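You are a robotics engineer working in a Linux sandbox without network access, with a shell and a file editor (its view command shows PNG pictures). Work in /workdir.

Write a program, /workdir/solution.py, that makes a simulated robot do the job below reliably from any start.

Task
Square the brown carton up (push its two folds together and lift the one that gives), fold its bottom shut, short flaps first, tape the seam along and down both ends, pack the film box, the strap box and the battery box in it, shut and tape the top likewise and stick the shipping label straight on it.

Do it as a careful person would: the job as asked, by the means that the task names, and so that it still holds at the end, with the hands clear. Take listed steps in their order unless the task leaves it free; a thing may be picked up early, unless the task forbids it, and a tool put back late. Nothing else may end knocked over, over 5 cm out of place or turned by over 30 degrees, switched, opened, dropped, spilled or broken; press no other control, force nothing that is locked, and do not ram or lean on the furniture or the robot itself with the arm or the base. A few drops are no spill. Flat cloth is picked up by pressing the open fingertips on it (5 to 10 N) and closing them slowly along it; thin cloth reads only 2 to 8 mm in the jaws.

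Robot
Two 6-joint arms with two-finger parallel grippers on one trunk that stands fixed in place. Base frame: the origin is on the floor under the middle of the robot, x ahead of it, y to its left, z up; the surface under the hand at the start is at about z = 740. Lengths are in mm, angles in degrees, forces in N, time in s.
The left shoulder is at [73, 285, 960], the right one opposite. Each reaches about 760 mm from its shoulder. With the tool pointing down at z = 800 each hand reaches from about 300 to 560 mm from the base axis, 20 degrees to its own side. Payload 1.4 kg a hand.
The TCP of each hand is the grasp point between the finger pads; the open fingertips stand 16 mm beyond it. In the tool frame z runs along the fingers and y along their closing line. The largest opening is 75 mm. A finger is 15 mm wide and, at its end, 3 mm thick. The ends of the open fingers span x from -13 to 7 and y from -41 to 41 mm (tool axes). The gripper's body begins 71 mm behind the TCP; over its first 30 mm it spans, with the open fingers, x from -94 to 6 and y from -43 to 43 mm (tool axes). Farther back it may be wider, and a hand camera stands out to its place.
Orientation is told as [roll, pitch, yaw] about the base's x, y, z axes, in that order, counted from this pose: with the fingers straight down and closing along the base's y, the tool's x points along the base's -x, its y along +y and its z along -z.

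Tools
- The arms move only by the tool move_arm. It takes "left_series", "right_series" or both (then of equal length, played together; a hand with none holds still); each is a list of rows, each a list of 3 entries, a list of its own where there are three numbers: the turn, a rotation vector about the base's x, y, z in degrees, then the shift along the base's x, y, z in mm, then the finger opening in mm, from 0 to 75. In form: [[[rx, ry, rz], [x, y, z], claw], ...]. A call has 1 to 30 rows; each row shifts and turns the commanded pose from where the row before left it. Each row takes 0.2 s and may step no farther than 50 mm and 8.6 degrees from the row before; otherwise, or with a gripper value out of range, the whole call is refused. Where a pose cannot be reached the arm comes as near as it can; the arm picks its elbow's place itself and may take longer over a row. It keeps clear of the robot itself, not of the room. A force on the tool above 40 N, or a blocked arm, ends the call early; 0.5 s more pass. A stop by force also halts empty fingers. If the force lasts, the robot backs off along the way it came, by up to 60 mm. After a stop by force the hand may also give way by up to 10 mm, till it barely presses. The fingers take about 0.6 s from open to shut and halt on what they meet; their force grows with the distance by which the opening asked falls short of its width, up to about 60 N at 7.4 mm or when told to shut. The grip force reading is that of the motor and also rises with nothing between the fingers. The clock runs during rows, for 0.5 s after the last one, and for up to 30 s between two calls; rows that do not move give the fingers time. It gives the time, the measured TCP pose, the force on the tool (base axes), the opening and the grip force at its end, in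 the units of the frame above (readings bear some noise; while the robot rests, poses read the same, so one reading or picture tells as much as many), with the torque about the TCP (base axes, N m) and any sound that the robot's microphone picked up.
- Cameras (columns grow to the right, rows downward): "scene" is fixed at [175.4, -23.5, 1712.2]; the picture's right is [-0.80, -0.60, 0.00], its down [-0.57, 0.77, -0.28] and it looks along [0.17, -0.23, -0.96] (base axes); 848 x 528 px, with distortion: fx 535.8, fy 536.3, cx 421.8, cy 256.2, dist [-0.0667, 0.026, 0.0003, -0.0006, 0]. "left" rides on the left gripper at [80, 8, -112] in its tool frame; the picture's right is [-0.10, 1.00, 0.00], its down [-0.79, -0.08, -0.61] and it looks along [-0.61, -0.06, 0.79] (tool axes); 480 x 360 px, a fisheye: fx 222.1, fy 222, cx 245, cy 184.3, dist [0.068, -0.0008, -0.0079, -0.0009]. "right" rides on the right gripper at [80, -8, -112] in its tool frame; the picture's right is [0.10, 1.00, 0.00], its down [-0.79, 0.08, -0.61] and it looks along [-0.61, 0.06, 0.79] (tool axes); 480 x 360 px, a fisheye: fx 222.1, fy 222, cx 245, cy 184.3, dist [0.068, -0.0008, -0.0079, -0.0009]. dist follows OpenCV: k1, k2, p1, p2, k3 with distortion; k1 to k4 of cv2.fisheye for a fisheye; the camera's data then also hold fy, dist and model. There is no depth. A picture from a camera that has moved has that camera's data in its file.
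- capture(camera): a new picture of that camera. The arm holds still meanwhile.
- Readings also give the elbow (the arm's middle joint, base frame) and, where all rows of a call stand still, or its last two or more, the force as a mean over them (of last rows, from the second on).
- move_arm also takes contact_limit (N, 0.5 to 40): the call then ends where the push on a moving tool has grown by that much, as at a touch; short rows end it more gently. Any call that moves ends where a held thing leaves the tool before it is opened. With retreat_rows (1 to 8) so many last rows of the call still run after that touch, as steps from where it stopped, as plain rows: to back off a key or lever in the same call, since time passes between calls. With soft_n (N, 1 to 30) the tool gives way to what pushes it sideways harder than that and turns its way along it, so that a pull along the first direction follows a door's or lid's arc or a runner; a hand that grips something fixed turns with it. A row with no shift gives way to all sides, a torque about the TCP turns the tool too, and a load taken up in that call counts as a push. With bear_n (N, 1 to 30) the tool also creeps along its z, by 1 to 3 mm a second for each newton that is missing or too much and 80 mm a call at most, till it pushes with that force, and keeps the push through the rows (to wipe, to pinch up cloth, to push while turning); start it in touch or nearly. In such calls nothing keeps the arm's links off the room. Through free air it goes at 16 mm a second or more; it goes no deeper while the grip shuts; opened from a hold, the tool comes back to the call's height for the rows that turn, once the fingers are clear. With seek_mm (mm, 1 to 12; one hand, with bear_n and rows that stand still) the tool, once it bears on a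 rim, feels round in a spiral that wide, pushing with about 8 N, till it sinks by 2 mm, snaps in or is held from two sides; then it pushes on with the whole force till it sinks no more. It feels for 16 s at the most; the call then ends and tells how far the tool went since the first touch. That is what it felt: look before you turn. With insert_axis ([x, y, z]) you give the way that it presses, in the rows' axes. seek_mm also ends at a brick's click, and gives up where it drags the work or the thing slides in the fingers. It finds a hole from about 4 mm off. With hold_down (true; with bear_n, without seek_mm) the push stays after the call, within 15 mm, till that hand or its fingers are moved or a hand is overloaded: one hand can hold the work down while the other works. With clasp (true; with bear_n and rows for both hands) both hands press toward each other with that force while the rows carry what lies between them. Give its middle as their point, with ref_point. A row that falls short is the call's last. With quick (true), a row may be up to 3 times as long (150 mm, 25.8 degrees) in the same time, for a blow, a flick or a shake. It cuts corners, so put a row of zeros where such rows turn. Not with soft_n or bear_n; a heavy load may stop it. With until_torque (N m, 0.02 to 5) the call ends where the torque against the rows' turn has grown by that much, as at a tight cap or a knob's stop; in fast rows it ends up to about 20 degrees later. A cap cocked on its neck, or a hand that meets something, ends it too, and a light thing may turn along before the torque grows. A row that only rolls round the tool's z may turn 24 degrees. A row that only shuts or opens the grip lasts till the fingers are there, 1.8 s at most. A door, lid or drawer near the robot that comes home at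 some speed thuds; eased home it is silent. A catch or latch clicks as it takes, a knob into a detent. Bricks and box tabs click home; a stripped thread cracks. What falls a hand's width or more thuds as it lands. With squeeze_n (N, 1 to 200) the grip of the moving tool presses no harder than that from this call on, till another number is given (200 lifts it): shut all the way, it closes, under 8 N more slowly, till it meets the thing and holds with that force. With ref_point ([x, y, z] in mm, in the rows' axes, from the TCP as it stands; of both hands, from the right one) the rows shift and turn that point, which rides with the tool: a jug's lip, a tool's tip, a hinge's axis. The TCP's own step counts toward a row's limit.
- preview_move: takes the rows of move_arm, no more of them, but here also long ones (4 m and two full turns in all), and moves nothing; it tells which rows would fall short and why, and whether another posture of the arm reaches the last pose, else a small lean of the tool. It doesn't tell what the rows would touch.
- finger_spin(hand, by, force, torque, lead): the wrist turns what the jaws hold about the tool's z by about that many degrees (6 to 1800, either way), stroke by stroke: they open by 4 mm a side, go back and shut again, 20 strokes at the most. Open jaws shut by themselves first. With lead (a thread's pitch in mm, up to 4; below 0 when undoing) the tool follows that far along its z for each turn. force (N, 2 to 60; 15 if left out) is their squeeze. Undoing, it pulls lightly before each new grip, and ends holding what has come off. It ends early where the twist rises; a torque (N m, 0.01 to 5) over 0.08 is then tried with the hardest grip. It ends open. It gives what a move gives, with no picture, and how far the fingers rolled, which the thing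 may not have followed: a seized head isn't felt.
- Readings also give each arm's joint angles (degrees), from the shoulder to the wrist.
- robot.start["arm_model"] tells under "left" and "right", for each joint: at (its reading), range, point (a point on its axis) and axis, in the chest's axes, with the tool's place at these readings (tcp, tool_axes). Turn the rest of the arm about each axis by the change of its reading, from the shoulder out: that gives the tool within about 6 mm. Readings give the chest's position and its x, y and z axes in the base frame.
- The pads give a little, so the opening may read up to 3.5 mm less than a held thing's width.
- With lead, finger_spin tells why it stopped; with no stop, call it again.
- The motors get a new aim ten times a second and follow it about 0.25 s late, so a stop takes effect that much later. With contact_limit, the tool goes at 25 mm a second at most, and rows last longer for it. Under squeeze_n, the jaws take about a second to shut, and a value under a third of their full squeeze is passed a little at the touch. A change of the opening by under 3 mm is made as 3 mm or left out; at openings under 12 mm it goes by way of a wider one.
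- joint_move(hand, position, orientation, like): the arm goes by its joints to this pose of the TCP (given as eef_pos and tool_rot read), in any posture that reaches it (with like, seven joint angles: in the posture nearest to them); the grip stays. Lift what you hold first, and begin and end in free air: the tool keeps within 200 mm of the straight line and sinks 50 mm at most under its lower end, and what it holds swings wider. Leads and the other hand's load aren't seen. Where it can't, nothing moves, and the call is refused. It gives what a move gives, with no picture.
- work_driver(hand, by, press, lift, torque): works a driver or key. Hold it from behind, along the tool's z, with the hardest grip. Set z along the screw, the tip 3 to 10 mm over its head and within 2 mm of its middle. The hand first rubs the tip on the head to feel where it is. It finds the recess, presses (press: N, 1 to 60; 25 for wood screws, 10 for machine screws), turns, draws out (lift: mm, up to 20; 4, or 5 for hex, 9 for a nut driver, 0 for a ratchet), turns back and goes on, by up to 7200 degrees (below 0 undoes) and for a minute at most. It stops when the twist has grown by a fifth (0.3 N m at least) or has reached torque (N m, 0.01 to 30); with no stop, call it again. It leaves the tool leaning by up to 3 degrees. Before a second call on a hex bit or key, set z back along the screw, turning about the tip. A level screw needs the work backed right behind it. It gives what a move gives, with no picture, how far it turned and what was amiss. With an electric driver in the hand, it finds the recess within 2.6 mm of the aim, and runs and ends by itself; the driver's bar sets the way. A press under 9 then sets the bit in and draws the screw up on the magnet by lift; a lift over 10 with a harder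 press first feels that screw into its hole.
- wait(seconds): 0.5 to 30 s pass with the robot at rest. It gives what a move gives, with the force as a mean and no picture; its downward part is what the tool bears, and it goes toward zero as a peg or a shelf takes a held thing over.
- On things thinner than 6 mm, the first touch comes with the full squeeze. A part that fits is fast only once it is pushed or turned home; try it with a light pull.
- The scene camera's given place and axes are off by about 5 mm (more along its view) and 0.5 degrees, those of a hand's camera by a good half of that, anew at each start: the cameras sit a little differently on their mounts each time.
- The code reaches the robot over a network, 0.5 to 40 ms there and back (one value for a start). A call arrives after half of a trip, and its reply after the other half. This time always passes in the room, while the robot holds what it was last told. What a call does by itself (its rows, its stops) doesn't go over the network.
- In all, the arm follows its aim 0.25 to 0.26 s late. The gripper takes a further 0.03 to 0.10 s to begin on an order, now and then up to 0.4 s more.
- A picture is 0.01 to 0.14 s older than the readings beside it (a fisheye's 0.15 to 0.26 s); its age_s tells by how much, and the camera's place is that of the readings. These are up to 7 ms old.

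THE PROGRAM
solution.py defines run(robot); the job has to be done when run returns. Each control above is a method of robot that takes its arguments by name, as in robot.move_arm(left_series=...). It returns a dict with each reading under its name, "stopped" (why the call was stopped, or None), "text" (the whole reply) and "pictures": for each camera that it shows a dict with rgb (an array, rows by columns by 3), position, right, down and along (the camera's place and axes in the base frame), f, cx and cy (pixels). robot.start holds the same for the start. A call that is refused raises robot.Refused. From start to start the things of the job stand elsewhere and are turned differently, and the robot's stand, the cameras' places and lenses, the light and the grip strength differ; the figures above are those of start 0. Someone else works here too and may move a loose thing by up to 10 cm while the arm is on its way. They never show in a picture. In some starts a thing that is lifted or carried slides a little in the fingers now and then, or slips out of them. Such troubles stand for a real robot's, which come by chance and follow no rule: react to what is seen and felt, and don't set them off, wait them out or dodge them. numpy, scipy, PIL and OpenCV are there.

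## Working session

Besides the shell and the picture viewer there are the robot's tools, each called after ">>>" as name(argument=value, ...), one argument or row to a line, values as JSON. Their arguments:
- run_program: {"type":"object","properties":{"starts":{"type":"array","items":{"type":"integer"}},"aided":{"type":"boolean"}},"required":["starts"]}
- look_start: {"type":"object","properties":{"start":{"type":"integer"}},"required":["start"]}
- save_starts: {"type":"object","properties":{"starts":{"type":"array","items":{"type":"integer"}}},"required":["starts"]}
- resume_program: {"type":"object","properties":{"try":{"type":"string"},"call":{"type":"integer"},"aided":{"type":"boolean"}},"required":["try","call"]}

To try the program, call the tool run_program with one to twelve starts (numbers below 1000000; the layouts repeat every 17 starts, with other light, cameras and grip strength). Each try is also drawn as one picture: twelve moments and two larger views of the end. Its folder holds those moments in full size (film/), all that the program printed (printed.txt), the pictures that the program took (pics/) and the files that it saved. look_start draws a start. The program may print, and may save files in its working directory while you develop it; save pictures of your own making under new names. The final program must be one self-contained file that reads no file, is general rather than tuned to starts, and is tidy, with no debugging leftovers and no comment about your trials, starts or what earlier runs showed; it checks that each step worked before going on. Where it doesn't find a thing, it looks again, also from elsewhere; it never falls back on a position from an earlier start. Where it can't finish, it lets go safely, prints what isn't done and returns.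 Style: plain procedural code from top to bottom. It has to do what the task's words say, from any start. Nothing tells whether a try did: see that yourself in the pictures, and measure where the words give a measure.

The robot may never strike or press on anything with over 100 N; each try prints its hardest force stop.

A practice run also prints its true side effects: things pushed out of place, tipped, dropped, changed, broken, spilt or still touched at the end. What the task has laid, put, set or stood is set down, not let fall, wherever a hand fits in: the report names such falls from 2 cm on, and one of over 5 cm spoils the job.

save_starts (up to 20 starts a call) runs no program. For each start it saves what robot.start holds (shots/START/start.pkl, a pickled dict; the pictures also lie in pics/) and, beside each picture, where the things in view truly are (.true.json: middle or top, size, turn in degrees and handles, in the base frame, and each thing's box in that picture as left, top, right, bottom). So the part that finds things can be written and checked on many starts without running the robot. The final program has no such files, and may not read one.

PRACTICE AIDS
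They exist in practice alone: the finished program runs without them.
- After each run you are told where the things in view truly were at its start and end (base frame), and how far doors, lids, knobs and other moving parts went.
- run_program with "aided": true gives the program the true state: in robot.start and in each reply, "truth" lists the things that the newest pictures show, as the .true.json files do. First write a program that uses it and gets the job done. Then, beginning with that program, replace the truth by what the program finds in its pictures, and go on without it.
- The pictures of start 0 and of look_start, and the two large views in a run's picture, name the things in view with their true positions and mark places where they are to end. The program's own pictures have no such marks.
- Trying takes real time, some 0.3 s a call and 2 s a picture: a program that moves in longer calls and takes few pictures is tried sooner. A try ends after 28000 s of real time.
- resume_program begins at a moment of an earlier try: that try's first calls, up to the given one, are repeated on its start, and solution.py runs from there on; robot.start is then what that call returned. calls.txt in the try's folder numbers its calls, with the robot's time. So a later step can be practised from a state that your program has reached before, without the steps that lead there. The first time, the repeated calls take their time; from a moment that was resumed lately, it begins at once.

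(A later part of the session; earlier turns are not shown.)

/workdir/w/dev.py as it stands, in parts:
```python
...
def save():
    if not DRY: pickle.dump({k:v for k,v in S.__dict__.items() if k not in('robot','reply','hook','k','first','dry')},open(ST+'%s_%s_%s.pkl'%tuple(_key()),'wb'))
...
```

>>> run_program(
  starts=[428,433,440,436,441,445,450,457,474,458],
  aided=true,
)

```text
start 428: the program ran to its end; ended at 425 s after 187 calls; force stops 0; side effects: none; picture: runs/132_start428/film.png
truly, at the start (base frame, mm): brown carton middle [458.0, -169.0, 742.0], turned -97.0 degrees; film box middle [540.0, 37.0, 759.0], turned -99.0 degrees; brown carton inside top [413.0, -163.0, 818.0], turned -97.0 degrees; strap box middle [375.0, 62.0, 760.0], turned 147.0 degrees; battery box middle [533.0, 206.0, 755.0], turned 91.0 degrees; shipping label middle [653.0, 169.0, 815.0], turned -125.0 degrees; brown carton front bottom flap middle [369.0, -157.0, 742.0], turned to 0.0 degrees (shut 90.0, open 0.0); brown carton left bottom flap middle [378.0, -123.0, 748.0], turned to 0.0 degrees (shut 90.0, open 0.0); brown carton back bottom flap middle [350.0, -306.0, 751.0], turned to 0.0 degrees (shut 90.0, open 0.0); brown carton left wall middle [462.0, -134.0, 748.0], turned to 2.0 degrees (shut 90.0, open 0.0); brown carton back wall middle [439.0, -317.0, 751.0], turned to 178.0 degrees (shut 90.0, open 0.0); brown carton left top flap middle [546.0, -144.0, 748.0], turned to 0.0 degrees (shut 90.0, open 0.0); brown carton front top flap middle [546.0, -180.0, 742.0], turned to 0.0 degrees (shut 90.0, open 0.0); brown carton back top flap middle [527.0, -328.0, 751.0], turned to 0.0 degrees (shut 90.0, open 0.0)
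truly, at the end (base frame, mm): brown carton middle [458.0, -169.0, 742.0], turned -97.0 degrees; film box middle [540.0, 37.0, 759.0], turned -99.0 degrees; brown carton inside top [413.0, -163.0, 818.0], turned -97.0 degrees; strap box middle [375.0, 62.0, 760.0], turned 147.0 degrees; battery box middle [533.0, 206.0, 755.0], turned 91.0 degrees; shipping label middle [653.0, 169.0, 815.0], turned -125.0 degrees
truly, parts that move: brown carton front bottom flap turns from 90 (shut) to 0 (open) degrees: 0 at the start, 0 to 0 on the way, 0 at the end; brown carton left bottom flap turns from 90 (shut) to 0 (open) degrees: 0 at the start, 0 to 0 on the way, 0 at the end; brown carton back bottom flap turns from 90 (shut) to 0 (open) degrees: 0 at the start, 0 to 0 on the way, 0 at the end; brown carton left wall turns from 90 (shut) to 0 (open) degrees: 2 at the start, 2 to 2 on the way, 2 at the end; brown carton back wall turns from 90 (shut) to 0 (open) degrees: 178 at the start, 178 to 178 on the way, 178 at the end; brown carton left top flap turns from 90 (shut) to 0 (open) degrees: 0 at the start, 0 to 0 on the way, 0 at the end; brown carton front top flap turns from 90 (shut) to 0 (open) degrees: 0 at the start, 0 to 0 on the way, 0 at the end; brown carton back top flap turns from 90 (shut) to 0 (open) degrees: 0 at the start, 0 to 0 on the way, 0 at the end

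start 433: the program ran to its end; ended at 756 s after 326 calls; force stops 0; side effects: none; picture: runs/132_start433/film.png
truly, at the start (base frame, mm): film box middle [542.0, 49.0, 759.0], turned -7.0 degrees; brown carton inside top [430.0, -156.0, 818.0], turned -91.0 degrees; strap box middle [399.0, 57.0, 760.0], turned -156.0 degrees; battery box middle [361.0, 163.0, 755.0], turned -52.0 degrees; shipping label middle [530.0, 216.0, 815.0], turned -103.0 degrees; brown carton left bottom flap middle [390.0, -121.0, 748.0], turned to 0.0 degrees (shut 90.0, open 0.0); brown carton front bottom flap middle [386.0, -156.0, 742.0], turned to 0.0 degrees (shut 90.0, open 0.0); brown carton back bottom flap middle [383.0, -305.0, 751.0], turned to 0.0 degrees (shut 90.0, open 0.0); brown carton left wall middle [475.0, -122.0, 748.0], turned to 2.0 degrees (shut 90.0, open 0.0); label feeder middle [555.0, 211.0, 777.0], turned -103.0 degrees; brown carton back wall middle [472.0, -307.0, 751.0], turned to 178.0 degrees (shut 90.0, open 0.0); brown carton left top flap middle [560.0, -124.0, 748.0], turned to 0.0 degrees (shut 90.0, open 0.0); brown carton front top flap middle [563.0, -159.0, 742.0], turned to 0.0 degrees (shut 90.0, open 0.0); brown carton back top flap middle [560.0, -309.0, 751.0], turned to 0.0 degrees (shut 90.0, open 0.0)
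truly, at the end (base frame, mm): brown carton middle [475.0, -157.0, 742.0], turned -91.0 degrees; film box middle [542.0, 49.0, 759.0], turned -7.0 degrees; brown carton inside top [430.0, -156.0, 818.0], turned -91.0 degrees; strap box middle [399.0, 57.0, 760.0], turned -156.0 degrees; battery box middle [361.0, 163.0, 755.0], turned -52.0 degrees; shipping label middle [530.0, 216.0, 815.0], turned -103.0 degrees
truly, parts that move: brown carton left bottom flap turns from 90 (shut) to 0 (open) degrees: 0 at the start, 0 to 0 on the way, 0 at the end; brown carton front bottom flap turns from 90 (shut) to 0 (open) degrees: 0 at the start, 0 to 0 on the way, 0 at the end; brown carton back bottom flap turns from 90 (shut) to 0 (open) degrees: 0 at the start, 0 to 0 on the way, 0 at the end; brown carton left wall turns from 90 (shut) to 0 (open) degrees: 2 at the start, 2 to 2 on the way, 2 at the end; brown carton back wall turns from 90 (shut) to 0 (open) degrees: 178 at the start, 178 to 178 on the way, 178 at the end; brown carton left top flap turns from 90 (shut) to 0 (open) degrees: 0 at the start, 0 to 0 on the way, 0 at the end; brown carton front top flap turns from 90 (shut) to 0 (open) degrees: 0 at the start, 0 to 0 on the way, 0 at the end; brown carton back top flap turns from 90 (shut) to 0 (open) degrees: 0 at the start, 0 to 0 on the way, 0 at the end

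start 440: the program ran to its end; ended at 1279 s after 542 calls; force stops 0; side effects: order gun on the floor; picture: runs/132_start440/film.png
truly, at the start (base frame, mm): film box middle [684.0, 59.0, 759.0], turned 25.0 degrees; brown carton inside top [466.0, -91.0, 818.0], turned -99.0 degrees; strap box middle [438.0, 132.0, 760.0], turned -30.0 degrees; battery box middle [488.0, 291.0, 755.0], turned -56.0 degrees; shipping label middle [651.0, 192.0, 815.0], turned -80.0 degrees; brown carton back bottom flap middle [398.0, -232.0, 751.0], turned to 0.0 degrees (shut 90.0, open 0.0); brown carton right bottom flap middle [397.0, -268.0, 744.0], turned to -0.0 degrees (shut 90.0, open 0.0); brown carton front bottom flap middle [422.0, -84.0, 742.0], turned to 0.0 degrees (shut 90.0, open 0.0); brown carton left bottom flap middle [432.0, -50.0, 748.0], turned to 0.0 degrees (shut 90.0, open 0.0); brown carton back wall middle [486.0, -246.0, 751.0], turned to 178.0 degrees (shut 90.0, open 0.0); brown carton right wall middle [481.0, -281.0, 744.0], turned to 2.0 degrees (shut 90.0, open 0.0); brown carton left wall middle [516.0, -64.0, 748.0], turned to 2.0 degrees (shut 90.0, open 0.0); brown carton back top flap middle [574.0, -261.0, 751.0], turned to 0.0 degrees (shut 90.0, open 0.0); brown carton right top flap middle [564.0, -295.0, 744.0], turned to -0.0 degrees (shut 90.0, open 0.0); brown carton front top flap middle [598.0, -113.0, 742.0], turned to 0.0 degrees (shut 90.0, open 0.0); brown carton left top flap middle [599.0, -77.0, 748.0], turned to 0.0 degrees (shut 90.0, open 0.0)
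truly, at the end (base frame, mm): brown carton middle [509.0, -99.0, 742.0], turned -97.0 degrees; film box middle [684.0, 59.0, 759.0], turned 25.0 degrees; brown carton inside top [465.0, -93.0, 819.0], turned -97.0 degrees; strap box middle [443.0, 153.0, 760.0], turned -20.0 degrees; battery box middle [488.0, 291.0, 755.0], turned -56.0 degrees; shipping label middle [651.0, 192.0, 815.0], turned -80.0 degrees
truly, parts that move: brown carton back bottom flap turns from 90 (shut) to 0 (open) degrees: 0 at the start, 0 to 0.5 on the way, 0.4 at the end; brown carton right bottom flap turns from 90 (shut) to 0 (open) degrees: -0 at the start, -0.1 to 0.2 on the way, 0 at the end; brown carton front bottom flap turns from 90 (shut) to 0 (open) degrees: 0 at the start, 0 to 0.2 on the way, -0 at the end; brown carton left bottom flap turns from 90 (shut) to 0 (open) degrees: 0 at the start, -0.1 to 0.4 on the way, 0.4 at the end; brown carton back wall turns from 90 (shut) to 0 (open) degrees: 178 at the start, 178 to 178 on the way, 178 at the end; brown carton right wall turns from 90 (shut) to 0 (open) degrees: 2 at the start, 2 to 2 on the way, 2 at the end; brown carton left wall turns from 90 (shut) to 0 (open) degrees: 2 at the start, 2 to 2 on the way, 2 at the end; brown carton back top flap turns from 90 (shut) to 0 (open) degrees: 0 at the start, 0 to 0.1 on the way, 0.1 at the end

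start 436: the program ran to its end; ended at 588 s after 286 calls; force stops 0; side effects: none; picture: runs/132_start436/film.png
truly, at the start (base frame, mm): brown carton middle [438.0, -129.0, 742.0], turned -58.0 degrees; film box middle [347.0, 106.0, 759.0], turned 178.0 degrees; brown carton inside top [400.0, -152.0, 818.0], turned -58.0 degrees; strap box middle [571.0, 90.0, 760.0], turned -21.0 degrees; battery box middle [434.0, 312.0, 755.0], turned 160.0 degrees; shipping label middle [570.0, 236.0, 815.0], turned -67.0 degrees; brown carton left bottom flap middle [348.0, -144.0, 748.0], turned to 0.0 degrees (shut 90.0, open 0.0); brown carton front bottom flap middle [363.0, -176.0, 742.0], turned to 0.0 degrees (shut 90.0, open 0.0); brown carton left wall middle [420.0, -99.0, 748.0], turned to 2.0 degrees (shut 90.0, open 0.0); brown carton back bottom flap middle [442.0, -303.0, 751.0], turned to 0.0 degrees (shut 90.0, open 0.0); brown carton left top flap middle [492.0, -54.0, 748.0], turned to 0.0 degrees (shut 90.0, open 0.0); brown carton front top flap middle [514.0, -82.0, 742.0], turned to 0.0 degrees (shut 90.0, open 0.0); brown carton back wall middle [518.0, -256.0, 751.0], turned to 178.0 degrees (shut 90.0, open 0.0); brown carton back top flap middle [593.0, -209.0, 751.0], turned to 0.0 degrees (shut 90.0, open 0.0); label feeder middle [594.0, 246.0, 777.0], turned -67.0 degrees
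truly, at the end (base frame, mm): brown carton middle [438.0, -128.0, 742.0], turned -56.0 degrees; film box middle [347.0, 106.0, 759.0], turned 178.0 degrees; brown carton inside top [401.0, -153.0, 818.0], turned -56.0 degrees; strap box middle [571.0, 90.0, 760.0], turned -21.0 degrees; battery box middle [434.0, 312.0, 755.0], turned 160.0 degrees; shipping label middle [570.0, 236.0, 815.0], turned -67.0 degrees
truly, parts that move: brown carton left bottom flap turns from 90 (shut) to 0 (open) degrees: 0 at the start, 0 to 0 on the way, 0 at the end; brown carton front bottom flap turns from 90 (shut) to 0 (open) degrees: 0 at the start, 0 to 0 on the way, 0 at the end; brown carton left wall turns from 90 (shut) to 0 (open) degrees: 2 at the start, 2 to 2 on the way, 2 at the end; brown carton back bottom flap turns from 90 (shut) to 0 (open) degrees: 0 at the start, 0 to 0 on the way, 0 at the end; brown carton left top flap turns from 90 (shut) to 0 (open) degrees: 0 at the start, 0 to 0 on the way, 0 at the end; brown carton front top flap turns from 90 (shut) to 0 (open) degrees: 0 at the start, 0 to 0 on the way, 0 at the end; brown carton back wall turns from 90 (shut) to 0 (open) degrees: 178 at the start, 178 to 178 on the way, 178 at the end; brown carton back top flap turns from 90 (shut) to 0 (open) degrees: 0 at the start, 0 to 0 on the way, 0 at the end

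start 441: the program ran to its end; ended at 1922 s after 774 calls; force stops 0; side effects: none; picture: runs/132_start441/film.png
truly, at the start (base frame, mm): brown carton middle [392.0, -61.0, 742.0], turned -90.0 degrees; film box middle [590.0, 92.0, 759.0], turned 1.0 degrees; brown carton inside top [348.0, -61.0, 818.0], turned -90.0 degrees; strap box middle [390.0, 107.0, 760.0], turned -8.0 degrees; battery box middle [395.0, 232.0, 755.0], turned 62.0 degrees; shipping label middle [540.0, 213.0, 815.0], turned -56.0 degrees; brown carton front bottom flap middle [303.0, -62.0, 742.0], turned to 0.0 degrees (shut 90.0, open 0.0); brown carton left bottom flap middle [307.0, -26.0, 748.0], turned to 0.0 degrees (shut 90.0, open 0.0); brown carton back bottom flap middle [304.0, -211.0, 751.0], turned to 0.0 degrees (shut 90.0, open 0.0); brown carton left wall middle [392.0, -26.0, 748.0], turned to 2.0 degrees (shut 90.0, open 0.0); brown carton back wall middle [393.0, -211.0, 751.0], turned to 178.0 degrees (shut 90.0, open 0.0); brown carton front top flap middle [481.0, -61.0, 742.0], turned to 0.0 degrees (shut 90.0, open 0.0); brown carton left top flap middle [477.0, -26.0, 748.0], turned to 0.0 degrees (shut 90.0, open 0.0); brown carton back top flap middle [482.0, -211.0, 751.0], turned to 0.0 degrees (shut 90.0, open 0.0); label feeder middle [562.0, 227.0, 777.0], turned -56.0 degrees
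truly, at the end (base frame, mm): brown carton middle [392.0, -61.0, 742.0], turned -90.0 degrees; film box middle [590.0, 92.0, 759.0], turned 1.0 degrees; brown carton inside top [348.0, -61.0, 818.0], turned -90.0 degrees; strap box middle [390.0, 107.0, 760.0], turned -8.0 degrees; battery box middle [395.0, 232.0, 755.0], turned 62.0 degrees; shipping label middle [540.0, 213.0, 815.0], turned -56.0 degrees
truly, parts that move: brown carton front bottom flap turns from 90 (shut) to 0 (open) degrees: 0 at the start, 0 to 0 on the way, 0 at the end; brown carton left bottom flap turns from 90 (shut) to 0 (open) degrees: 0 at the start, 0 to 0 on the way, 0 at the end; brown carton back bottom flap turns from 90 (shut) to 0 (open) degrees: 0 at the start, 0 to 0 on the way, 0 at the end; brown carton left wall turns from 90 (shut) to 0 (open) degrees: 2 at the start, 2 to 2 on the way, 2 at the end; brown carton back wall turns from 90 (shut) to 0 (open) degrees: 178 at the start, 178 to 178 on the way, 178 at the end; brown carton front top flap turns from 90 (shut) to 0 (open) degrees: 0 at the start, 0 to 0 on the way, 0 at the end; brown carton left top flap turns from 90 (shut) to 0 (open) degrees: 0 at the start, 0 to 0 on the way, 0 at the end; brown carton back top flap turns from 90 (shut) to 0 (open) degrees: 0 at the start, 0 to 0 on the way, 0 at the end

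start 445: the program ran to its end; ended at 365 s after 158 calls; force stops 0; side effects: none; picture: runs/132_start445/film.png
truly, at the start (base frame, mm): brown carton middle [458.0, -169.0, 742.0], turned -97.0 degrees; film box middle [540.0, 37.0, 759.0], turned -99.0 degrees; brown carton inside top [413.0, -163.0, 818.0], turned -97.0 degrees; strap box middle [375.0, 62.0, 760.0], turned 147.0 degrees; battery box middle [533.0, 206.0, 755.0], turned 91.0 degrees; shipping label middle [653.0, 169.0, 815.0], turned -125.0 degrees; brown carton left bottom flap middle [378.0, -123.0, 748.0], turned to 0.0 degrees (shut 90.0, open 0.0); brown carton front bottom flap middle [369.0, -157.0, 742.0], turned to 0.0 degrees (shut 90.0, open 0.0); brown carton left wall middle [462.0, -134.0, 748.0], turned to 2.0 degrees (shut 90.0, open 0.0); brown carton back bottom flap middle [350.0, -306.0, 751.0], turned to 0.0 degrees (shut 90.0, open 0.0); brown carton back wall middle [439.0, -317.0, 751.0], turned to 178.0 degrees (shut 90.0, open 0.0); brown carton left top flap middle [546.0, -144.0, 748.0], turned to 0.0 degrees (shut 90.0, open 0.0); brown carton front top flap middle [546.0, -180.0, 742.0], turned to 0.0 degrees (shut 90.0, open 0.0); brown carton back top flap middle [527.0, -328.0, 751.0], turned to 0.0 degrees (shut 90.0, open 0.0)
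truly, at the end (base frame, mm): brown carton middle [458.0, -169.0, 742.0], turned -97.0 degrees; film box middle [540.0, 37.0, 759.0], turned -99.0 degrees; brown carton inside top [413.0, -163.0, 818.0], turned -97.0 degrees; strap box middle [375.0, 62.0, 760.0], turned 147.0 degrees; battery box middle [533.0, 206.0, 755.0], turned 91.0 degrees; shipping label middle [653.0, 169.0, 815.0], turned -125.0 degrees
truly, parts that move: brown carton left bottom flap turns from 90 (shut) to 0 (open) degrees: 0 at the start, 0 to 0 on the way, 0 at the end; brown carton front bottom flap turns from 90 (shut) to 0 (open) degrees: 0 at the start, 0 to 0 on the way, 0 at the end; brown carton left wall turns from 90 (shut) to 0 (open) degrees: 2 at the start, 2 to 2 on the way, 2 at the end; brown carton back bottom flap turns from 90 (shut) to 0 (open) degrees: 0 at the start, 0 to 0 on the way, 0 at the end; brown carton back wall turns from 90 (shut) to 0 (open) degrees: 178 at the start, 178 to 178 on the way, 178 at the end; brown carton left top flap turns from 90 (shut) to 0 (open) degrees: 0 at the start, 0 to 0 on the way, 0 at the end; brown carton front top flap turns from 90 (shut) to 0 (open) degrees: 0 at the start, 0 to 0 on the way, 0 at the end; brown carton back top flap turns from 90 (shut) to 0 (open) degrees: 0 at the start, 0 to 0 on the way, 0 at the end

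start 450: the program ran to its end; ended at 2071 s after 853 calls; force stops 0; side effects: none; picture: runs/132_start450/film.png
truly, at the start (base frame, mm): brown carton middle [475.0, -157.0, 742.0], turned -91.0 degrees; film box middle [542.0, 49.0, 759.0], turned -7.0 degrees; brown carton inside top [430.0, -156.0, 818.0], turned -91.0 degrees; strap box middle [399.0, 57.0, 760.0], turned -156.0 degrees; battery box middle [361.0, 163.0, 755.0], turned -52.0 degrees; shipping label middle [530.0, 216.0, 815.0], turned -103.0 degrees; brown carton front bottom flap middle [386.0, -156.0, 742.0], turned to 0.0 degrees (shut 90.0, open 0.0); brown carton left bottom flap middle [390.0, -121.0, 748.0], turned to 0.0 degrees (shut 90.0, open 0.0); brown carton back bottom flap middle [383.0, -305.0, 751.0], turned to 0.0 degrees (shut 90.0, open 0.0); brown carton left wall middle [475.0, -122.0, 748.0], turned to 2.0 degrees (shut 90.0, open 0.0); brown carton back wall middle [472.0, -307.0, 751.0], turned to 178.0 degrees (shut 90.0, open 0.0); brown carton left top flap middle [560.0, -124.0, 748.0], turned to 0.0 degrees (shut 90.0, open 0.0); brown carton front top flap middle [563.0, -159.0, 742.0], turned to 0.0 degrees (shut 90.0, open 0.0); brown carton back top flap middle [560.0, -309.0, 751.0], turned to 0.0 degrees (shut 90.0, open 0.0); label feeder middle [555.0, 211.0, 777.0], turned -103.0 degrees
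truly, at the end (base frame, mm): brown carton middle [475.0, -157.0, 742.0], turned -91.0 degrees; film box middle [542.0, 49.0, 759.0], turned -7.0 degrees; brown carton inside top [430.0, -156.0, 818.0], turned -91.0 degrees; strap box middle [399.0, 57.0, 760.0], turned -156.0 degrees; battery box middle [361.0, 163.0, 755.0], turned -52.0 degrees; shipping label middle [530.0, 216.0, 815.0], turned -103.0 degrees
truly, parts that move: brown carton front bottom flap turns from 90 (shut) to 0 (open) degrees: 0 at the start, 0 to 0 on the way, 0 at the end; brown carton left bottom flap turns from 90 (shut) to 0 (open) degrees: 0 at the start, 0 to 0 on the way, 0 at the end; brown carton back bottom flap turns from 90 (shut) to 0 (open) degrees: 0 at the start, 0 to 0 on the way, 0 at the end; brown carton left wall turns from 90 (shut) to 0 (open) degrees: 2 at the start, 2 to 2 on the way, 2 at the end; brown carton back wall turns from 90 (shut) to 0 (open) degrees: 178 at the start, 178 to 178 on the way, 178 at the end; brown carton left top flap turns from 90 (shut) to 0 (open) degrees: 0 at the start, 0 to 0 on the way, 0 at the end; brown carton front top flap turns from 90 (shut) to 0 (open) degrees: 0 at the start, 0 to 0 on the way, 0 at the end; brown carton back top flap turns from 90 (shut) to 0 (open) degrees: 0 at the start, 0 to 0 on the way, 0 at the end

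start 457: the program ran to its end; ended at 421 s after 182 calls; force stops 0; side effects: none; picture: runs/132_start457/film.png
truly, at the start (base frame, mm): film box middle [684.0, 59.0, 759.0], turned 25.0 degrees; brown carton inside top [466.0, -91.0, 818.0], turned -99.0 degrees; strap box middle [438.0, 132.0, 760.0], turned -30.0 degrees; battery box middle [488.0, 291.0, 755.0], turned -56.0 degrees; shipping label middle [651.0, 192.0, 815.0], turned -80.0 degrees; brown carton front bottom flap middle [422.0, -84.0, 742.0], turned to 0.0 degrees (shut 90.0, open 0.0); brown carton left bottom flap middle [432.0, -50.0, 748.0], turned to 0.0 degrees (shut 90.0, open 0.0); brown carton back bottom flap middle [398.0, -232.0, 751.0], turned to 0.0 degrees (shut 90.0, open 0.0); brown carton left wall middle [516.0, -64.0, 748.0], turned to 2.0 degrees (shut 90.0, open 0.0); brown carton back wall middle [486.0, -246.0, 751.0], turned to 178.0 degrees (shut 90.0, open 0.0); brown carton left top flap middle [599.0, -77.0, 748.0], turned to 0.0 degrees (shut 90.0, open 0.0); brown carton front top flap middle [598.0, -113.0, 742.0], turned to 0.0 degrees (shut 90.0, open 0.0); brown carton back top flap middle [574.0, -261.0, 751.0], turned to 0.0 degrees (shut 90.0, open 0.0); label feeder middle [676.0, 196.0, 777.0], turned -80.0 degrees
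truly, at the end (base frame, mm): brown carton middle [510.0, -98.0, 742.0], turned -99.0 degrees; film box middle [684.0, 59.0, 759.0], turned 25.0 degrees; brown carton inside top [466.0, -91.0, 818.0], turned -99.0 degrees; strap box middle [438.0, 132.0, 760.0], turned -30.0 degrees; battery box middle [488.0, 291.0, 755.0], turned -56.0 degrees; shipping label middle [651.0, 192.0, 815.0], turned -80.0 degrees
truly, parts that move: brown carton front bottom flap turns from 90 (shut) to 0 (open) degrees: 0 at the start, 0 to 0 on the way, 0 at the end; brown carton left bottom flap turns from 90 (shut) to 0 (open) degrees: 0 at the start, 0 to 0 on the way, 0 at the end; brown carton back bottom flap turns from 90 (shut) to 0 (open) degrees: 0 at the start, 0 to 0 on the way, 0 at the end; brown carton left wall turns from 90 (shut) to 0 (open) degrees: 2 at the start, 2 to 2 on the way, 2 at the end; brown carton back wall turns from 90 (shut) to 0 (open) degrees: 178 at the start, 178 to 178 on the way, 178 at the end; brown carton left top flap turns from 90 (shut) to 0 (open) degrees: 0 at the start, 0 to 0 on the way, 0 at the end; brown carton front top flap turns from 90 (shut) to 0 (open) degrees: 0 at the start, 0 to 0 on the way, 0 at the end; brown carton back top flap turns from 90 (shut) to 0 (open) degrees: 0 at the start, 0 to 0 on the way, 0 at the end

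start 474: the program ran to its end; ended at 425 s after 186 calls; force stops 0; side effects: none; picture: runs/132_start474/film.png
truly, at the start (base frame, mm): film box middle [684.0, 60.0, 759.0], turned 25.0 degrees; brown carton inside top [466.0, -91.0, 818.0], turned -99.0 degrees; strap box middle [438.0, 132.0, 760.0], turned -30.0 degrees; battery box middle [488.0, 291.0, 755.0], turned -56.0 degrees; shipping label middle [651.0, 192.0, 815.0], turned -80.0 degrees; brown carton front bottom flap middle [422.0, -84.0, 742.0], turned to 0.0 degrees (shut 90.0, open 0.0); brown carton left bottom flap middle [432.0, -50.0, 748.0], turned to 0.0 degrees (shut 90.0, open 0.0); brown carton back bottom flap middle [398.0, -232.0, 751.0], turned to 0.0 degrees (shut 90.0, open 0.0); brown carton left wall middle [516.0, -64.0, 748.0], turned to 2.0 degrees (shut 90.0, open 0.0); brown carton back wall middle [486.0, -246.0, 751.0], turned to 178.0 degrees (shut 90.0, open 0.0); brown carton left top flap middle [599.0, -77.0, 748.0], turned to 0.0 degrees (shut 90.0, open 0.0); brown carton front top flap middle [598.0, -112.0, 742.0], turned to 0.0 degrees (shut 90.0, open 0.0); brown carton back top flap middle [574.0, -260.0, 751.0], turned to 0.0 degrees (shut 90.0, open 0.0)
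truly, at the end (base frame, mm): brown carton middle [510.0, -98.0, 742.0], turned -99.0 degrees; film box middle [684.0, 60.0, 759.0], turned 25.0 degrees; brown carton inside top [466.0, -91.0, 818.0], turned -99.0 degrees; strap box middle [438.0, 132.0, 760.0], turned -30.0 degrees; battery box middle [488.0, 291.0, 755.0], turned -56.0 degrees; shipping label middle [651.0, 192.0, 815.0], turned -80.0 degrees
truly, parts that move: brown carton front bottom flap turns from 90 (shut) to 0 (open) degrees: 0 at the start, 0 to 0 on the way, 0 at the end; brown carton left bottom flap turns from 90 (shut) to 0 (open) degrees: 0 at the start, 0 to 0 on the way, 0 at the end; brown carton back bottom flap turns from 90 (shut) to 0 (open) degrees: 0 at the start, 0 to 0 on the way, 0 at the end; brown carton left wall turns from 90 (shut) to 0 (open) degrees: 2 at the start, 2 to 2 on the way, 2 at the end; brown carton back wall turns from 90 (shut) to 0 (open) degrees: 178 at the start, 178 to 178 on the way, 178 at the end; brown carton left top flap turns from 90 (shut) to 0 (open) degrees: 0 at the start, 0 to 0 on the way, 0 at the end; brown carton front top flap turns from 90 (shut) to 0 (open) degrees: 0 at the start, 0 to 0 on the way, 0 at the end; brown carton back top flap turns from 90 (shut) to 0 (open) degrees: 0 at the start, 0 to 0 on the way, 0 at the end

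start 458: the program ran to its end; ended at 397 s after 170 calls; force stops 0; side effects: none; picture: runs/132_start458/film.png
truly, at the start (base frame, mm): brown carton middle [392.0, -61.0, 742.0], turned -90.0 degrees; film box middle [590.0, 92.0, 759.0], turned 1.0 degrees; brown carton inside top [348.0, -61.0, 818.0], turned -90.0 degrees; strap box middle [390.0, 106.0, 760.0], turned -8.0 degrees; battery box middle [395.0, 232.0, 755.0], turned 62.0 degrees; shipping label middle [540.0, 213.0, 815.0], turned -56.0 degrees; brown carton left bottom flap middle [307.0, -26.0, 748.0], turned to 0.0 degrees (shut 90.0, open 0.0); brown carton front bottom flap middle [303.0, -62.0, 742.0], turned to 0.0 degrees (shut 90.0, open 0.0); brown carton back bottom flap middle [304.0, -211.0, 751.0], turned to 0.0 degrees (shut 90.0, open 0.0); brown carton left wall middle [392.0, -26.0, 748.0], turned to 2.0 degrees (shut 90.0, open 0.0); brown carton back wall middle [393.0, -211.0, 751.0], turned to 178.0 degrees (shut 90.0, open 0.0); brown carton right bottom flap middle [308.0, -247.0, 744.0], turned to -0.0 degrees (shut 90.0, open 0.0); brown carton left top flap middle [477.0, -26.0, 748.0], turned to 0.0 degrees (shut 90.0, open 0.0); label feeder middle [562.0, 227.0, 777.0], turned -56.0 degrees; brown carton right wall middle [393.0, -246.0, 744.0], turned to 2.0 degrees (shut 90.0, open 0.0); brown carton front top flap middle [481.0, -61.0, 742.0], turned to 0.0 degrees (shut 90.0, open 0.0)
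truly, at the end (base frame, mm): brown carton middle [392.0, -61.0, 742.0], turned -90.0 degrees; film box middle [590.0, 92.0, 759.0], turned 1.0 degrees; brown carton inside top [348.0, -61.0, 818.0], turned -90.0 degrees; strap box middle [390.0, 106.0, 760.0], turned -8.0 degrees; battery box middle [395.0, 232.0, 755.0], turned 62.0 degrees; shipping label middle [540.0, 213.0, 815.0], turned -56.0 degrees
truly, parts that move: brown carton left bottom flap turns from 90 (shut) to 0 (open) degrees: 0 at the start, 0 to 0 on the way, 0 at the end; brown carton front bottom flap turns from 90 (shut) to 0 (open) degrees: 0 at the start, 0 to 0 on the way, 0 at the end; brown carton back bottom flap turns from 90 (shut) to 0 (open) degrees: 0 at the start, 0 to 0 on the way, 0 at the end; brown carton left wall turns from 90 (shut) to 0 (open) degrees: 2 at the start, 2 to 2 on the way, 2 at the end; brown carton back wall turns from 90 (shut) to 0 (open) degrees: 178 at the start, 178 to 178 on the way, 178 at the end; brown carton right bottom flap turns from 90 (shut) to 0 (open) degrees: -0 at the start, -0 to -0 on the way, -0 at the end; brown carton left top flap turns from 90 (shut) to 0 (open) degrees: 0 at the start, 0 to 0 on the way, 0 at the end; brown carton right wall turns from 90 (shut) to 0 (open) degrees: 2 at the start, 2 to 2 on the way, 2 at the end
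```

```bash
cd /workdir/runs; for d in 132_*; do echo == $d; grep -E "^(DROP|tip gun|fetch gun|Trying|STOP|  (edge|tipped|over|laid|drawn) )" $d/log.txt | sed -e "s/ F \[.*//" -e 's/ w [0-9.]* gf [0-9.]* \[[^]]*\]//' -e "s/[(')]//g" | cut -c1-60 | tr '\n' '|'; echo; done
```

```text
== 132_start428
STOP row 9 right hand: the held thing left the tool|Trying an arm was stopped on its way|DROP 0|DROP 1|Trying the tape gun is nowhere to be seen|Trying the tape gun is nowhere to be seen|Trying the tape gun is nowhere to be seen|Trying the tape gun is nowhere to be seen|
== 132_start433
DROP 0|tip gun 180, -15, -45 -24|  drawn [360 -688 790], 91.0, 92|tip gun 180, -15, -45 6|  edge [378 -700 788], 95.0, 90|  tipped [419 -694 789], 94.0, 90|tip gun 180, 0, -25 10|  edge [367 -671 791], 79.0, 94|  tipped [411 -653 795], 88.0, 118|fetch gun True 180 0 12|  over [586 -555 983], 7.0, 62|  laid [552 -585 773], 8.0, 4|Trying the tape gun does not lie as it should|DROP 1|Trying the tape gun is nowhere to be seen|Trying the tape gun is nowhere to be seen|Trying the tape gun is nowhere to be seen|Trying the tape gun is nowhere to be seen|
== 132_start436
DROP 0|fetch gun True 180 0 12|  over [531 -504 984], 9.0, 61|  laid [512 -530 771], 9.0, 3|DROP 1|fetch gun True 180 0 12|  over [531 -505 984], 8.0, 68|  laid [504 -539 776], 8.0, 7|DROP 2|tip gun 180, 0, -25 14|  edge [452 -497 791], 125.0, 94|  tipped [415 -511 795], 135.0, 120|fetch gun True 180 0 12|  over [531 -504 980], 8.0, 66|  laid [508 -536 774], 8.0, 5|DROP 3|fetch gun False 0 0 -42|Trying the tape gun is out of reach|fetch gun False 0 0 -43|Trying the tape gun is out of reach|fetch gun False 0 0 -43|Trying the tape gun is out of reach|fetch gun False 0 0 -42|Trying the tape gun is out of reach|
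== 132_start440
DROP 0|tip gun 180, 0, -10 13|  edge [482 -453 792], 102.0, 97|  tipped [471 -460 790], 118.0, 137|fetch gun True 180 0 12|  over [524 -463 980], 8.0, 65|  laid [504 -493 774], 7.0, 5|DROP 1|tip gun 180, 0, -10 13|  edge [477 -440 792], 101.0, 100|  tipped [467 -441 790], 114.0, 138|fetch gun True 180 0 12|  over [511 -465 984], 7.0, 69|STOP row 30 right hand: the arm was blocked|Trying an arm was stopped on its way|tip gun 0, -15, 45 -200|  drawn [400 -553 780], -7.0, 96|tip gun 0, 0, -10 13|  edge [411 -558 784], -13.0, 90|  tipped [423 -495 789], 5.0, 133|fetch gun True 0 20 11|  over [493 -492 984], 26.0, 73|STOP row 30 right hand: the arm was blocked|Trying an arm was stopped on its way|tip gun 0, -15, 10 -210|  drawn [394 -572 779], -5.0, 99|tip gun 0, 0, -10 12|  edge [393 -571 779], -5.0, 100|  tipped [408 -499 783], 21.0, 138|fetch gun True 180 0 12|  over [525 -464 978], 9.0, 66|  laid [507 -492 774], 8.0, 5|DROP 2|tip gun 0, -15, -25 -28|  drawn [332 -45 798], 92.0, 91|Trying the tape gun is nowhere to be seen|Trying the tape gun is nowhere to be seen|Trying the tape gun is nowhere to be seen|Trying the tape gun is nowhere to be seen|
== 132_start441
DROP 0|tip gun 0, -15, -45 11|  edge [519 -766 769], 59.0, 0|  tipped [518 -766 769], 58.0, 0|tip gun 180, -15, -45 10|  edge [493 -764 769], 101.0, 0|  tipped [489 -748 769], 95.0, 0|tip gun 0, 20, 10 11|  edge [489 -748 769], 95.0, 0|  tipped [489 -748 769], 95.0, 0|tip gun 0, 20, 10 11|  edge [489 -748 769], 95.0, 0|  tipped [489 -748 769], 95.0, 0|tip gun 0, 20, 10 11|  edge [489 -748 769], 95.0, 0|  tipped [489 -748 769], 95.0, 0|tip gun 0, 20, 10 11|  edge [489 -748 769], 95.0, 0|  tipped [489 -748 769], 95.0, 0|Trying the tape gun does not lie as it should|tip gun 0, 20, 10 11|  edge [489 -748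 769], 95.0, 0|  tipped [489 -748 769], 95.0, 0|tip gun 0, 20, 10 11|  edge [489 -748 769], 95.0, 0|  tipped [489 -748 769], 95.0, 0|tip gun 0, 20, 10 11|  edge [489 -748 769], 95.0, 0|  tipped [489 -748 769], 95.0, 0|tip gun 0, 20, 10 11|  edge [489 -748 769], 95.0, 0|  tipped [489 -748 769], 95.0, 0|tip gun 0, 20, 10 11|  edge [489 -748 769], 95.0, 0|  tipped [489 -748 769], 95.0, 0|tip gun 0, 20, 10 11|STOP ["right hand out of reach, approached as far as the arm|Trying an arm was stopped on its way|tip gun 0, 20, 10 11|  edge [489 -748 769], 95.0, 0|  tipped [489 -748 769], 95.0, 0|tip gun 0, 20, 10 11|  edge [489 -748 769], 95.0, 0|  tipped [489 -748 769], 95.0, 0|tip gun 0, 20, 10 11|  edge [489 -748 769], 95.0, 0|  tipped [489 -748 769], 95.0, 0|tip gun 0, 20, 10 11|  edge [489 -748 769], 95.0, 0|  tipped [489 -748 769], 95.0, 0|tip gun 0, 20, 10 11|  edge [489 -748 769], 95.0, 0|  tipped [489 -748 769], 95.0, 0|tip gun 0, 20, 10 11|  edge [489 -748 769], 95.0, 0|  tipped [489 -748 769], 95.0, 0|Trying the tape gun does not lie as it should|tip gun 0, 20, 10 11|  edge [489 -748 769], 95.0, 0|  tipped [489 -748 769], 95.0, 0|tip gun 0, 20, 10 11|  edge [489 -748 769], 95.0, 0|  tipped [489 -748 769], 95.0, 0|tip gun 0, 20, 10 11|  edge [489 -748 769], 95.0, 0|  tipped [489 -748 769], 95.0, 0|tip gun 0, 20, 10 11|STOP ["right hand out of reach, approached as far as the arm|Trying an arm was stopped on its way|
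== 132_start445
DROP 0|Trying the tape gun is nowhere to be seen|Trying the tape gun is nowhere to be seen|Trying the tape gun is nowhere to be seen|Trying the tape gun is nowhere to be seen|
== 132_start450
DROP 0|tip gun 180, -15, 45 9|  edge [360 -809 767], 124.0, 174|  tipped [360 -809 767], 124.0, 174|tip gun 180, -15, 45 9|  edge [360 -809 767], 124.0, 174|  tipped [360 -809 767], 124.0, 174|tip gun 180, 0, 45 9|  edge [360 -809 767], 124.0, 174|  tipped [360 -809 767], 124.0, 174|tip gun 180, -15, 45 9|  edge [360 -809 767], 124.0, 174|  tipped [360 -809 767], 124.0, 174|tip gun 180, 0, 45 11|  edge [360 -809 767], 124.0, 174|  tipped [360 -809 767], 124.0, 174|STOP ["right hand out of reach, approached as far as the arm|tip gun 180, -15, 45 9|  edge [360 -809 767], 124.0, 174|  tipped [360 -809 767], 124.0, 174|Trying the tape gun does not lie as it should|tip gun 180, -15, 45 9|  edge [360 -809 767], 124.0, 174|  tipped [360 -809 767], 124.0, 174|tip gun 180, -15, 45 9|  edge [360 -809 767], 124.0, 174|  tipped [360 -809 767], 124.0, 174|tip gun 180, 0, 45 11|  edge [360 -809 767], 124.0, 174|  tipped [360 -809 767], 124.0, 174|tip gun 180, -15, 45 9|  edge [360 -809 767], 124.0, 174|  tipped [360 -809 767], 124.0, 174|tip gun 180, -15, 45 9|  edge [360 -809 767], 124.0, 174|  tipped [360 -809 767], 124.0, 174|tip gun 180, -15, 45 9|  edge [360 -809 767], 124.0, 174|  tipped [360 -809 767], 124.0, 174|Trying the tape gun does not lie as it should|tip gun 180, -15, 45 9|  edge [360 -809 767], 124.0, 174|  tipped [360 -809 767], 124.0, 174|tip gun 180, 0, 45 9|  edge [360 -809 767], 124.0, 174|  tipped [360 -809 767], 124.0, 174|tip gun 180, -15, 45 9|  edge [360 -809 767], 124.0, 174|  tipped [360 -809 767], 124.0, 174|tip gun 180, -15, 45 9|  edge [360 -809 767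], 124.0, 174|  tipped [360 -809 767], 124.0, 174|tip gun 180, -15, 45 9|  edge [360 -809 767], 124.0, 174|  tipped [360 -809 767], 124.0, 174|tip gun 180, -15, 45 9|  edge [360 -809 767], 124.0, 174|  tipped [360 -809 767], 124.0, 174|Trying the tape gun does not lie as it should|tip gun 180, 0, 45 11|  edge [360 -809 767], 124.0, 174|  tipped [360 -809 767], 124.0, 174|tip gun 180, -15, 45 9|  edge [360 -809 767], 124.0, 174|  tipped [360 -809 767], 124.0, 174|tip gun 180, 0, 45 9|  edge [360 -809 767], 124.0, 174|  tipped [360 -809 767], 124.0, 174|tip gun 180, -15, 45 9|  edge [360 -809 767], 124.0, 174|  tipped [360 -809 767], 124.0, 174|tip gun 180, -15, 45 9|  edge [360 -809 767], 124.0, 174|  tipped [360 -809 767], 124.0, 174|tip gun 180, -15, 45 9|  edge [360 -809 767], 124.0, 174|  tipped [360 -809 767], 124.0, 174|Trying the tape gun does not lie as it should|
== 132_start457
DROP 0|Trying the tape gun is nowhere to be seen|Trying the tape gun is nowhere to be seen|Trying the tape gun is nowhere to be seen|Trying the tape gun is nowhere to be seen|
== 132_start458
DROP 0|Trying the tape gun is nowhere to be seen|Trying the tape gun is nowhere to be seen|Trying the tape gun is nowhere to be seen|Trying the tape gun is nowhere to be seen|
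== 132_start474
DROP 0|fetch gun False 0 0 -189|Trying the tape gun is out of reach|fetch gun False 0 0 -187|Trying the tape gun is out of reach|fetch gun False 0 0 -190|Trying the tape gun is out of reach|fetch gun False 0 0 -195|Trying the tape gun is out of reach|
```

```bash
cd /workdir/runs; for s in 428 445 457 458; do echo == $s; grep -A12 "DROP" 132_start$s/log.txt | tail -13 | head -12 | cut -c1-110; done; python3 - <<'E'
from PIL import Image
import glob
o=Image.new('RGB',(640*2,400*3))
for i,s in enumerate((428,445,457,458,441,450)):
    f=sorted(glob.glob(f'132_start{s}/film/*.png'))[-1];o.paste(Image.open(f).resize((640,400)),(640*(i%2),400*(i//2)))
o.save('/tmp/v.png')
E
```

```text
== 428
DROP 1
  see tape gun scene [804 -626 87] q0.25 face down 
  see tape gun right [278 -351 -150] q0.25 face down below 
  see tape gun right [815 -31 25] q0.25 face down 
  see tape gun left [374 412 45] q0.24 face down below 
  see tape gun left [784 -562 -48] q0.25 face down 
  see tape gun right [259 -348 -125] q0.16 face down below 
  see tape gun right [816 -30 24] q0.25 face down 
  see tape gun right [347 -206 -94] q0.01 on its roller below 
  see tape gun right [811 -46 14] q0.24 face down 
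  see tape gun left [293 411 84] q0.25 face down below 
  see tape gun left [1040 -32 75] q0.25 face down 
== 445
DROP 0
  see tape gun scene [760 -434 138] q0.25 face down 
  see tape gun right [273 -357 -153] q0.25 face down below 
  see tape gun right [816 -18 26] q0.25 face down 
  see tape gun left [362 426 45] q0.25 face down below 
  see tape gun left [474 -829 -80] q0.25  
  see tape gun right [256 -346 -136] q0.20 face down below 
  see tape gun right [815 -18 26] q0.25 face down 
  see tape gun right [346 -205 81] q0.01 on its roller below 
  see tape gun right [816 -46 15] q0.25 face down 
  see tape gun left [313 427 75] q0.25 face down below 
  see tape gun left [1038 2 79] q0.25 face down 
== 457
DROP 0
  see tape gun scene [908 -323 170] q0.25 face down 
  see tape gun right [313 -287 206] q0.25 face down below 
  see tape gun right [345 -702 -216] q0.31 on its roll 
  see tape gun left [381 447 53] q0.24 face down below 
  see tape gun left [395 -742 158] q0.25  
  see tape gun right [318 -288 204] q0.25 face down below 
  see tape gun right [344 -702 -216] q0.31 on its roll 
  see tape gun right [398 -153 78] q0.01 on its roller below 
  see tape gun right [903 50 18] q0.24 face down 
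  see tape gun left [346 470 79] q0.25 face down below 
  see tape gun left [892 -482 62] q0.25 face down 
== 458
DROP 0
  see tape gun scene [808 -280 -164] q0.25 face down 
  see tape gun right [228 -688 -2] q0.24 on its roller below true [372 -757 767] 137.0
  see tape gun right [309 -699 -29] q0.30  true [372 -757 767] 137.0
  see tape gun left [370 472 45] q0.25 face down below 
  see tape gun left [360 -726 137] q0.35  
  see tape gun right [228 -689 -1] q0.24 on its roller below true [372 -757 767] 137.0
  see tape gun right [310 -698 -31] q0.30  true [372 -757 767] 137.0
  see tape gun right [166 36 -177] q0.17 face down below 
  see tape gun right [800 66 24] q0.22 face down 
  see tape gun left [254 481 82] q0.25 face down below 
  see tape gun left [581 210 113] q0.23 face down 
```

View /tmp/v.png

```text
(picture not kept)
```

```bash
cd /workdir/w; sed -n 1,203p job.py
```

```text
from see import *  # DEV
from dbg import *  # DEV


# ------------------------------------------------------------------ looking round
GLANCES = {'left': [((330, -30, 910), (0, -40, -120)), ((390, 90, 980), (30, -10, -40)),
                    ((430, 170, 900), (-30, -50, 0)), ((420, 230, 920), (-50, 30, 30)),
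                    ((350, -240, 950), (-40, 30, 30))],
           'right': [((480, -360, 900), (-50, -40, 110)), ((320, -190, 930), (-10, 20, 110)),
                     ((400, -450, 940), (-10, 0, 20)), ((380, -290, 920), (50, 30, -70)),
                     ((410, 20, 980), (20, -20, -60))]}


def outward(h, heading, radius, z, lean):
    """A hand at this heading and radius from its arm's base, its fingers leaning outward."""
    return eased(h, at(vec(60, 300 * SIDE[h], z) + Rz(heading) @ vec(radius, 0, 0), rpy(0, -lean, heading)))


def parking(h, eye):
    """The heading and radius at which an arm hides least of the work from the scene camera."""
    work = np.vstack([block(range(300, 601, 50), range(-650, 301, 50), (760,)),
                      block(range(300, 551, 25), range(-425, -49, 25), (745, 950))])
    rays = (work - eye) / np.linalg.norm(work - eye, axis=1, keepdims=True)

    def hidden(way):
        P = np.vstack([links(h, ik(h, *way[:2])[0])[0][1:5], way[0]])
        balls = np.vstack([np.linspace(a, b, 6) for a, b in zip(P, P[1:])]) - eye
        return np.sum(np.linalg.norm(np.cross(rays[:, None], balls), axis=2).min(1) < 85)

    headings = SIDE[h] * vec(100, 80, 120, 60, 40, 20, 0, -20, -40)
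    return min(product(headings, (260, 190)), key=lambda p: hidden(outward(h, *p, 1070, 25)))


def park(*hands):
    ways = {h: outward(h, *S.parking[h], 1070, 25) for h in hands or HANDS}
    ways = {h: way for h, way in ways.items() if np.linalg.norm(S.aim[h][0] - way[0]) > 1}
    if ways:
        travel(**ways)
        for h in ways: np.linalg.norm(lag(h)) > 12 and print('PARKLAG', h, I(lag(h)))  # DEV


def glance(h):
    move(rest=2, **{h: S.aim[h]})
    return take(h)


def views(*spots):
    """The scene camera's picture, then one from a hand over each of the spots."""
    park()
    yield take('scene')
    for h, spot in spots:
        travel(**{h: outward(h, azimuth(h, spot), 230, 1070, 18)})
        pic = glance(h)
        park(h)
        yield pic


def without(pic, name):
    """The picture with a thing blanked out, if its place is known."""
    if name not in S.things:
        return pic
    mask = np.zeros(pic['tones'].shape[:2])
    for solid in chain(*[solids for colour, solids in SHAPES[name][S.lies[name]]]):
        cv2.fillConvexPoly(mask, cv2.convexHull(project(pic, frame_of(S.things[name])(solid)).astype(np.int32)), 1)
    return dict(pic, tones=np.where(cv2.dilate(mask, np.ones((11, 11)))[..., None], np.float32(9), pic['tones']))


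def spot(pic, name, lie, near, reach, turn):
    """Locates a loose thing. The label is hidden from the search for the box that has its colour."""
    return locate(without(pic, 'label') if name == 'strap box' else pic, SHAPES[name][lie], near, reach, turn)


def find(*names):
    """Looks for loose things all over the table, and notes where and how they lie.
    A hand's camera sees them best right below it, so it looks there first."""
    best = dict.fromkeys(names, 0.38)
    spots = [('left', (480, 100)), ('right', (460, -560)), ('right', (480, -100)), ('left', (480, 400))]
    for pic in views(*(spots[1:2] + spots if names == ('tape gun',) else spots)):
        below = [] if pic['camera'] == 'scene' else [(pic['position'] * (1, 1, 0), 280)]
        for name, area in product(names, below + [(vec(480, -150, 0), 550)]):
            if best[name] >= 0.64:
                continue
            fits = {lie: spot(pic, name, lie, *area, 90 if name in BOXES else 180) for lie in SHAPES[name]}
            lie, (place, quality) = max(fits.items(), key=lambda f: f[1][1])
            if name in BOXES and np.hypot(*(place - S.things.get(name, place))[:2]) > 250:
                quality -= 0.2
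            versus(name, place, quality, pic, lie * (lie != 'face up') + ' below' * (area[1] < 500))  # DEV
            contradicts = best[name] > 0.38 and lie != S.lies[name]
            if on_table(place) and quality > best[name] + 0.15 * contradicts:
                best[name], S.things[name], S.lies[name] = quality, place, lie
        if min(best.values()) >= 0.64:
            return
    for name in names:
        check(best[name] > 0.38, 'the %s is nowhere to be seen' % name)


def still_there(h, name):
    """Looks at a thing from the hand that is about to take it, or else from afar, and notes where it is now.
    It is still there if it is where it was expected, or where the last such look showed it."""
    expected, way, pic = S.things[name], S.aim[h], glance(h)
    place, quality = spot(pic, name, S.lies[name], expected, 120, 36)
    versus(name, place, quality, pic)  # DEV
    if quality > 0.35:
        S.things[name] = place
    else:
        find(name)
        travel(**{h: way})
    known, S.glanced[name] = (expected, S.glanced.get(name, expected)), S.things[name]
    return any((abs(S.things[name] - p) < (15, 15, 10)).all() for p in known)


def bare(pic):
    """The part of the carton's outline in which the picture shows bare table."""
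    z, radius = extent(S.shape)
    view = plan_view(pic, vec(*S.carton[:2], z), radius * 1.5 + 70, 2)
    return coloured(view['tones'], 'table')[paint(view, S.shape, S.carton) > 0].mean()


def see_carton(shapes):
    """Finds the carton again, and tells the key of the shape that suits it best.
    If another shape suits nearly as well in another place, a second view decides. The hands' cameras see it
    too obliquely to place it well, so the scene camera has the last word on that."""
    pics = (without(pic, 'tape gun') for pic in views(('right', S.carton), ('left', S.carton)))
    fits, scene = [(0.45, None, None)], next(pics)
    for pic in chain([scene], pics):
        for reach, turn in ((40, 12), (220, 48)):
            if fits[0][0] < 0.74:
                fits += [(*locate(pic, shape, S.carton, reach, turn)[::-1], key) for key, shape in shapes.items()]
                fits.sort(key=lambda f: -f[0])
        if fits[0][2] is not None: versus('carton', fits[0][1], fits[0][0], pic, fits[0][2], shapes)  # DEV
        if fits[0][0] > (0.7 if len(shapes) > 1 else 0.55):
            break
    quality, place, key = fits[0]
    check(key is not None, 'the carton is not to be seen as it should be')
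    rivals = [f for f in fits if f[2] is not None and f[0] > quality - 0.08]
    if any(f[2] != key and np.hypot(*(f[1] - place)[:2]) > 15 for f in rivals):
        pic = next(pics, scene)
        print('   rivals', [(f[2], round(f[0], 2), round(fit(pic, shapes[f[2]], f[1], ())[1], 2)) for f in rivals])  # DEV
        quality, place, key = max(rivals, key=lambda f: f[0] + fit(pic, shapes[f[2]], f[1], ())[1])
    from_above, quality = fit(scene, shapes[key], place)
    S.carton, S.shape = from_above if quality > 0.25 else place, shapes[key]
    if abs(S.carton - place).max() > 3: print('   refined', I(S.carton), round(quality, 2))  # DEV
    S.bare = bare(scene)
    return key


def see_standing():
    see_carton({'standing': standing_carton(S.hinge, **S.flaps)})


def approach(**ways):
    """Brings hands close to the carton, and makes sure that it is still in its place."""
    travel(**ways)
    more = bare(without(take('scene'), 'tape gun')) - S.bare
    if more > 0.015: print('   bare', round(S.bare, 3), round(more, 3))  # DEV
    check(more < 0.04, 'the carton has moved')


def packed():
    return not any(name in S.things for name in BOXES)


def holds(h, low, high):
    return low < width(h) < high


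def lag(h):
    """How far the fingertips are from where they are meant to be."""
    return fingertips(h) - S.aim[h][0] - 16 * S.aim[h][1][:, 2]


def survey():
    """Calibrates arms and cameras on the flat carton and the table's edges."""
    S.parking = {h: parking(h, np.array(S.robot.start['pictures']['scene']['position'])) for h in HANDS}
    S.errors = {name: np.zeros(len(spread)) for name, spread in SPREAD.items()}
    S.edges = vec(-np.inf, np.inf, -np.inf, np.inf)
    for _ in range(2):
        see_carton({0: FLAT_CARTON})
    pics, before = [take('scene')], S.carton
    S.height = 940
    for h, ways in GLANCES.items():
        for p, angles in ways:
            travel(**{h: at(p, rpy(*angles), claw=0)})
            pics.append(glance(h))
        park(h)
    S.height = 1010
    see_carton({0: FLAT_CARTON})
    check(abs(S.carton - before).max() < 3, 'the carton has moved')
    marks, disagreement = calibrate(pics, np.r_[before, table_edges(pics[0])])
    print('calibration', marks, disagreement)  # DEV
    S.carton, S.edges = marks[:3], marks[3:]
    for h in HANDS:
        S.aim[h] = (*pose(h), np.zeros(6), None)
    check(disagreement < 1, 'the cameras do not agree')


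def find_things():
    find('label', 'tape gun', *BOXES)
    S.gun_home = S.things['tape gun']


# ------------------------------------------------------------------ keeping clear
# The low and the high corner of each thing's outline, and its height.
```

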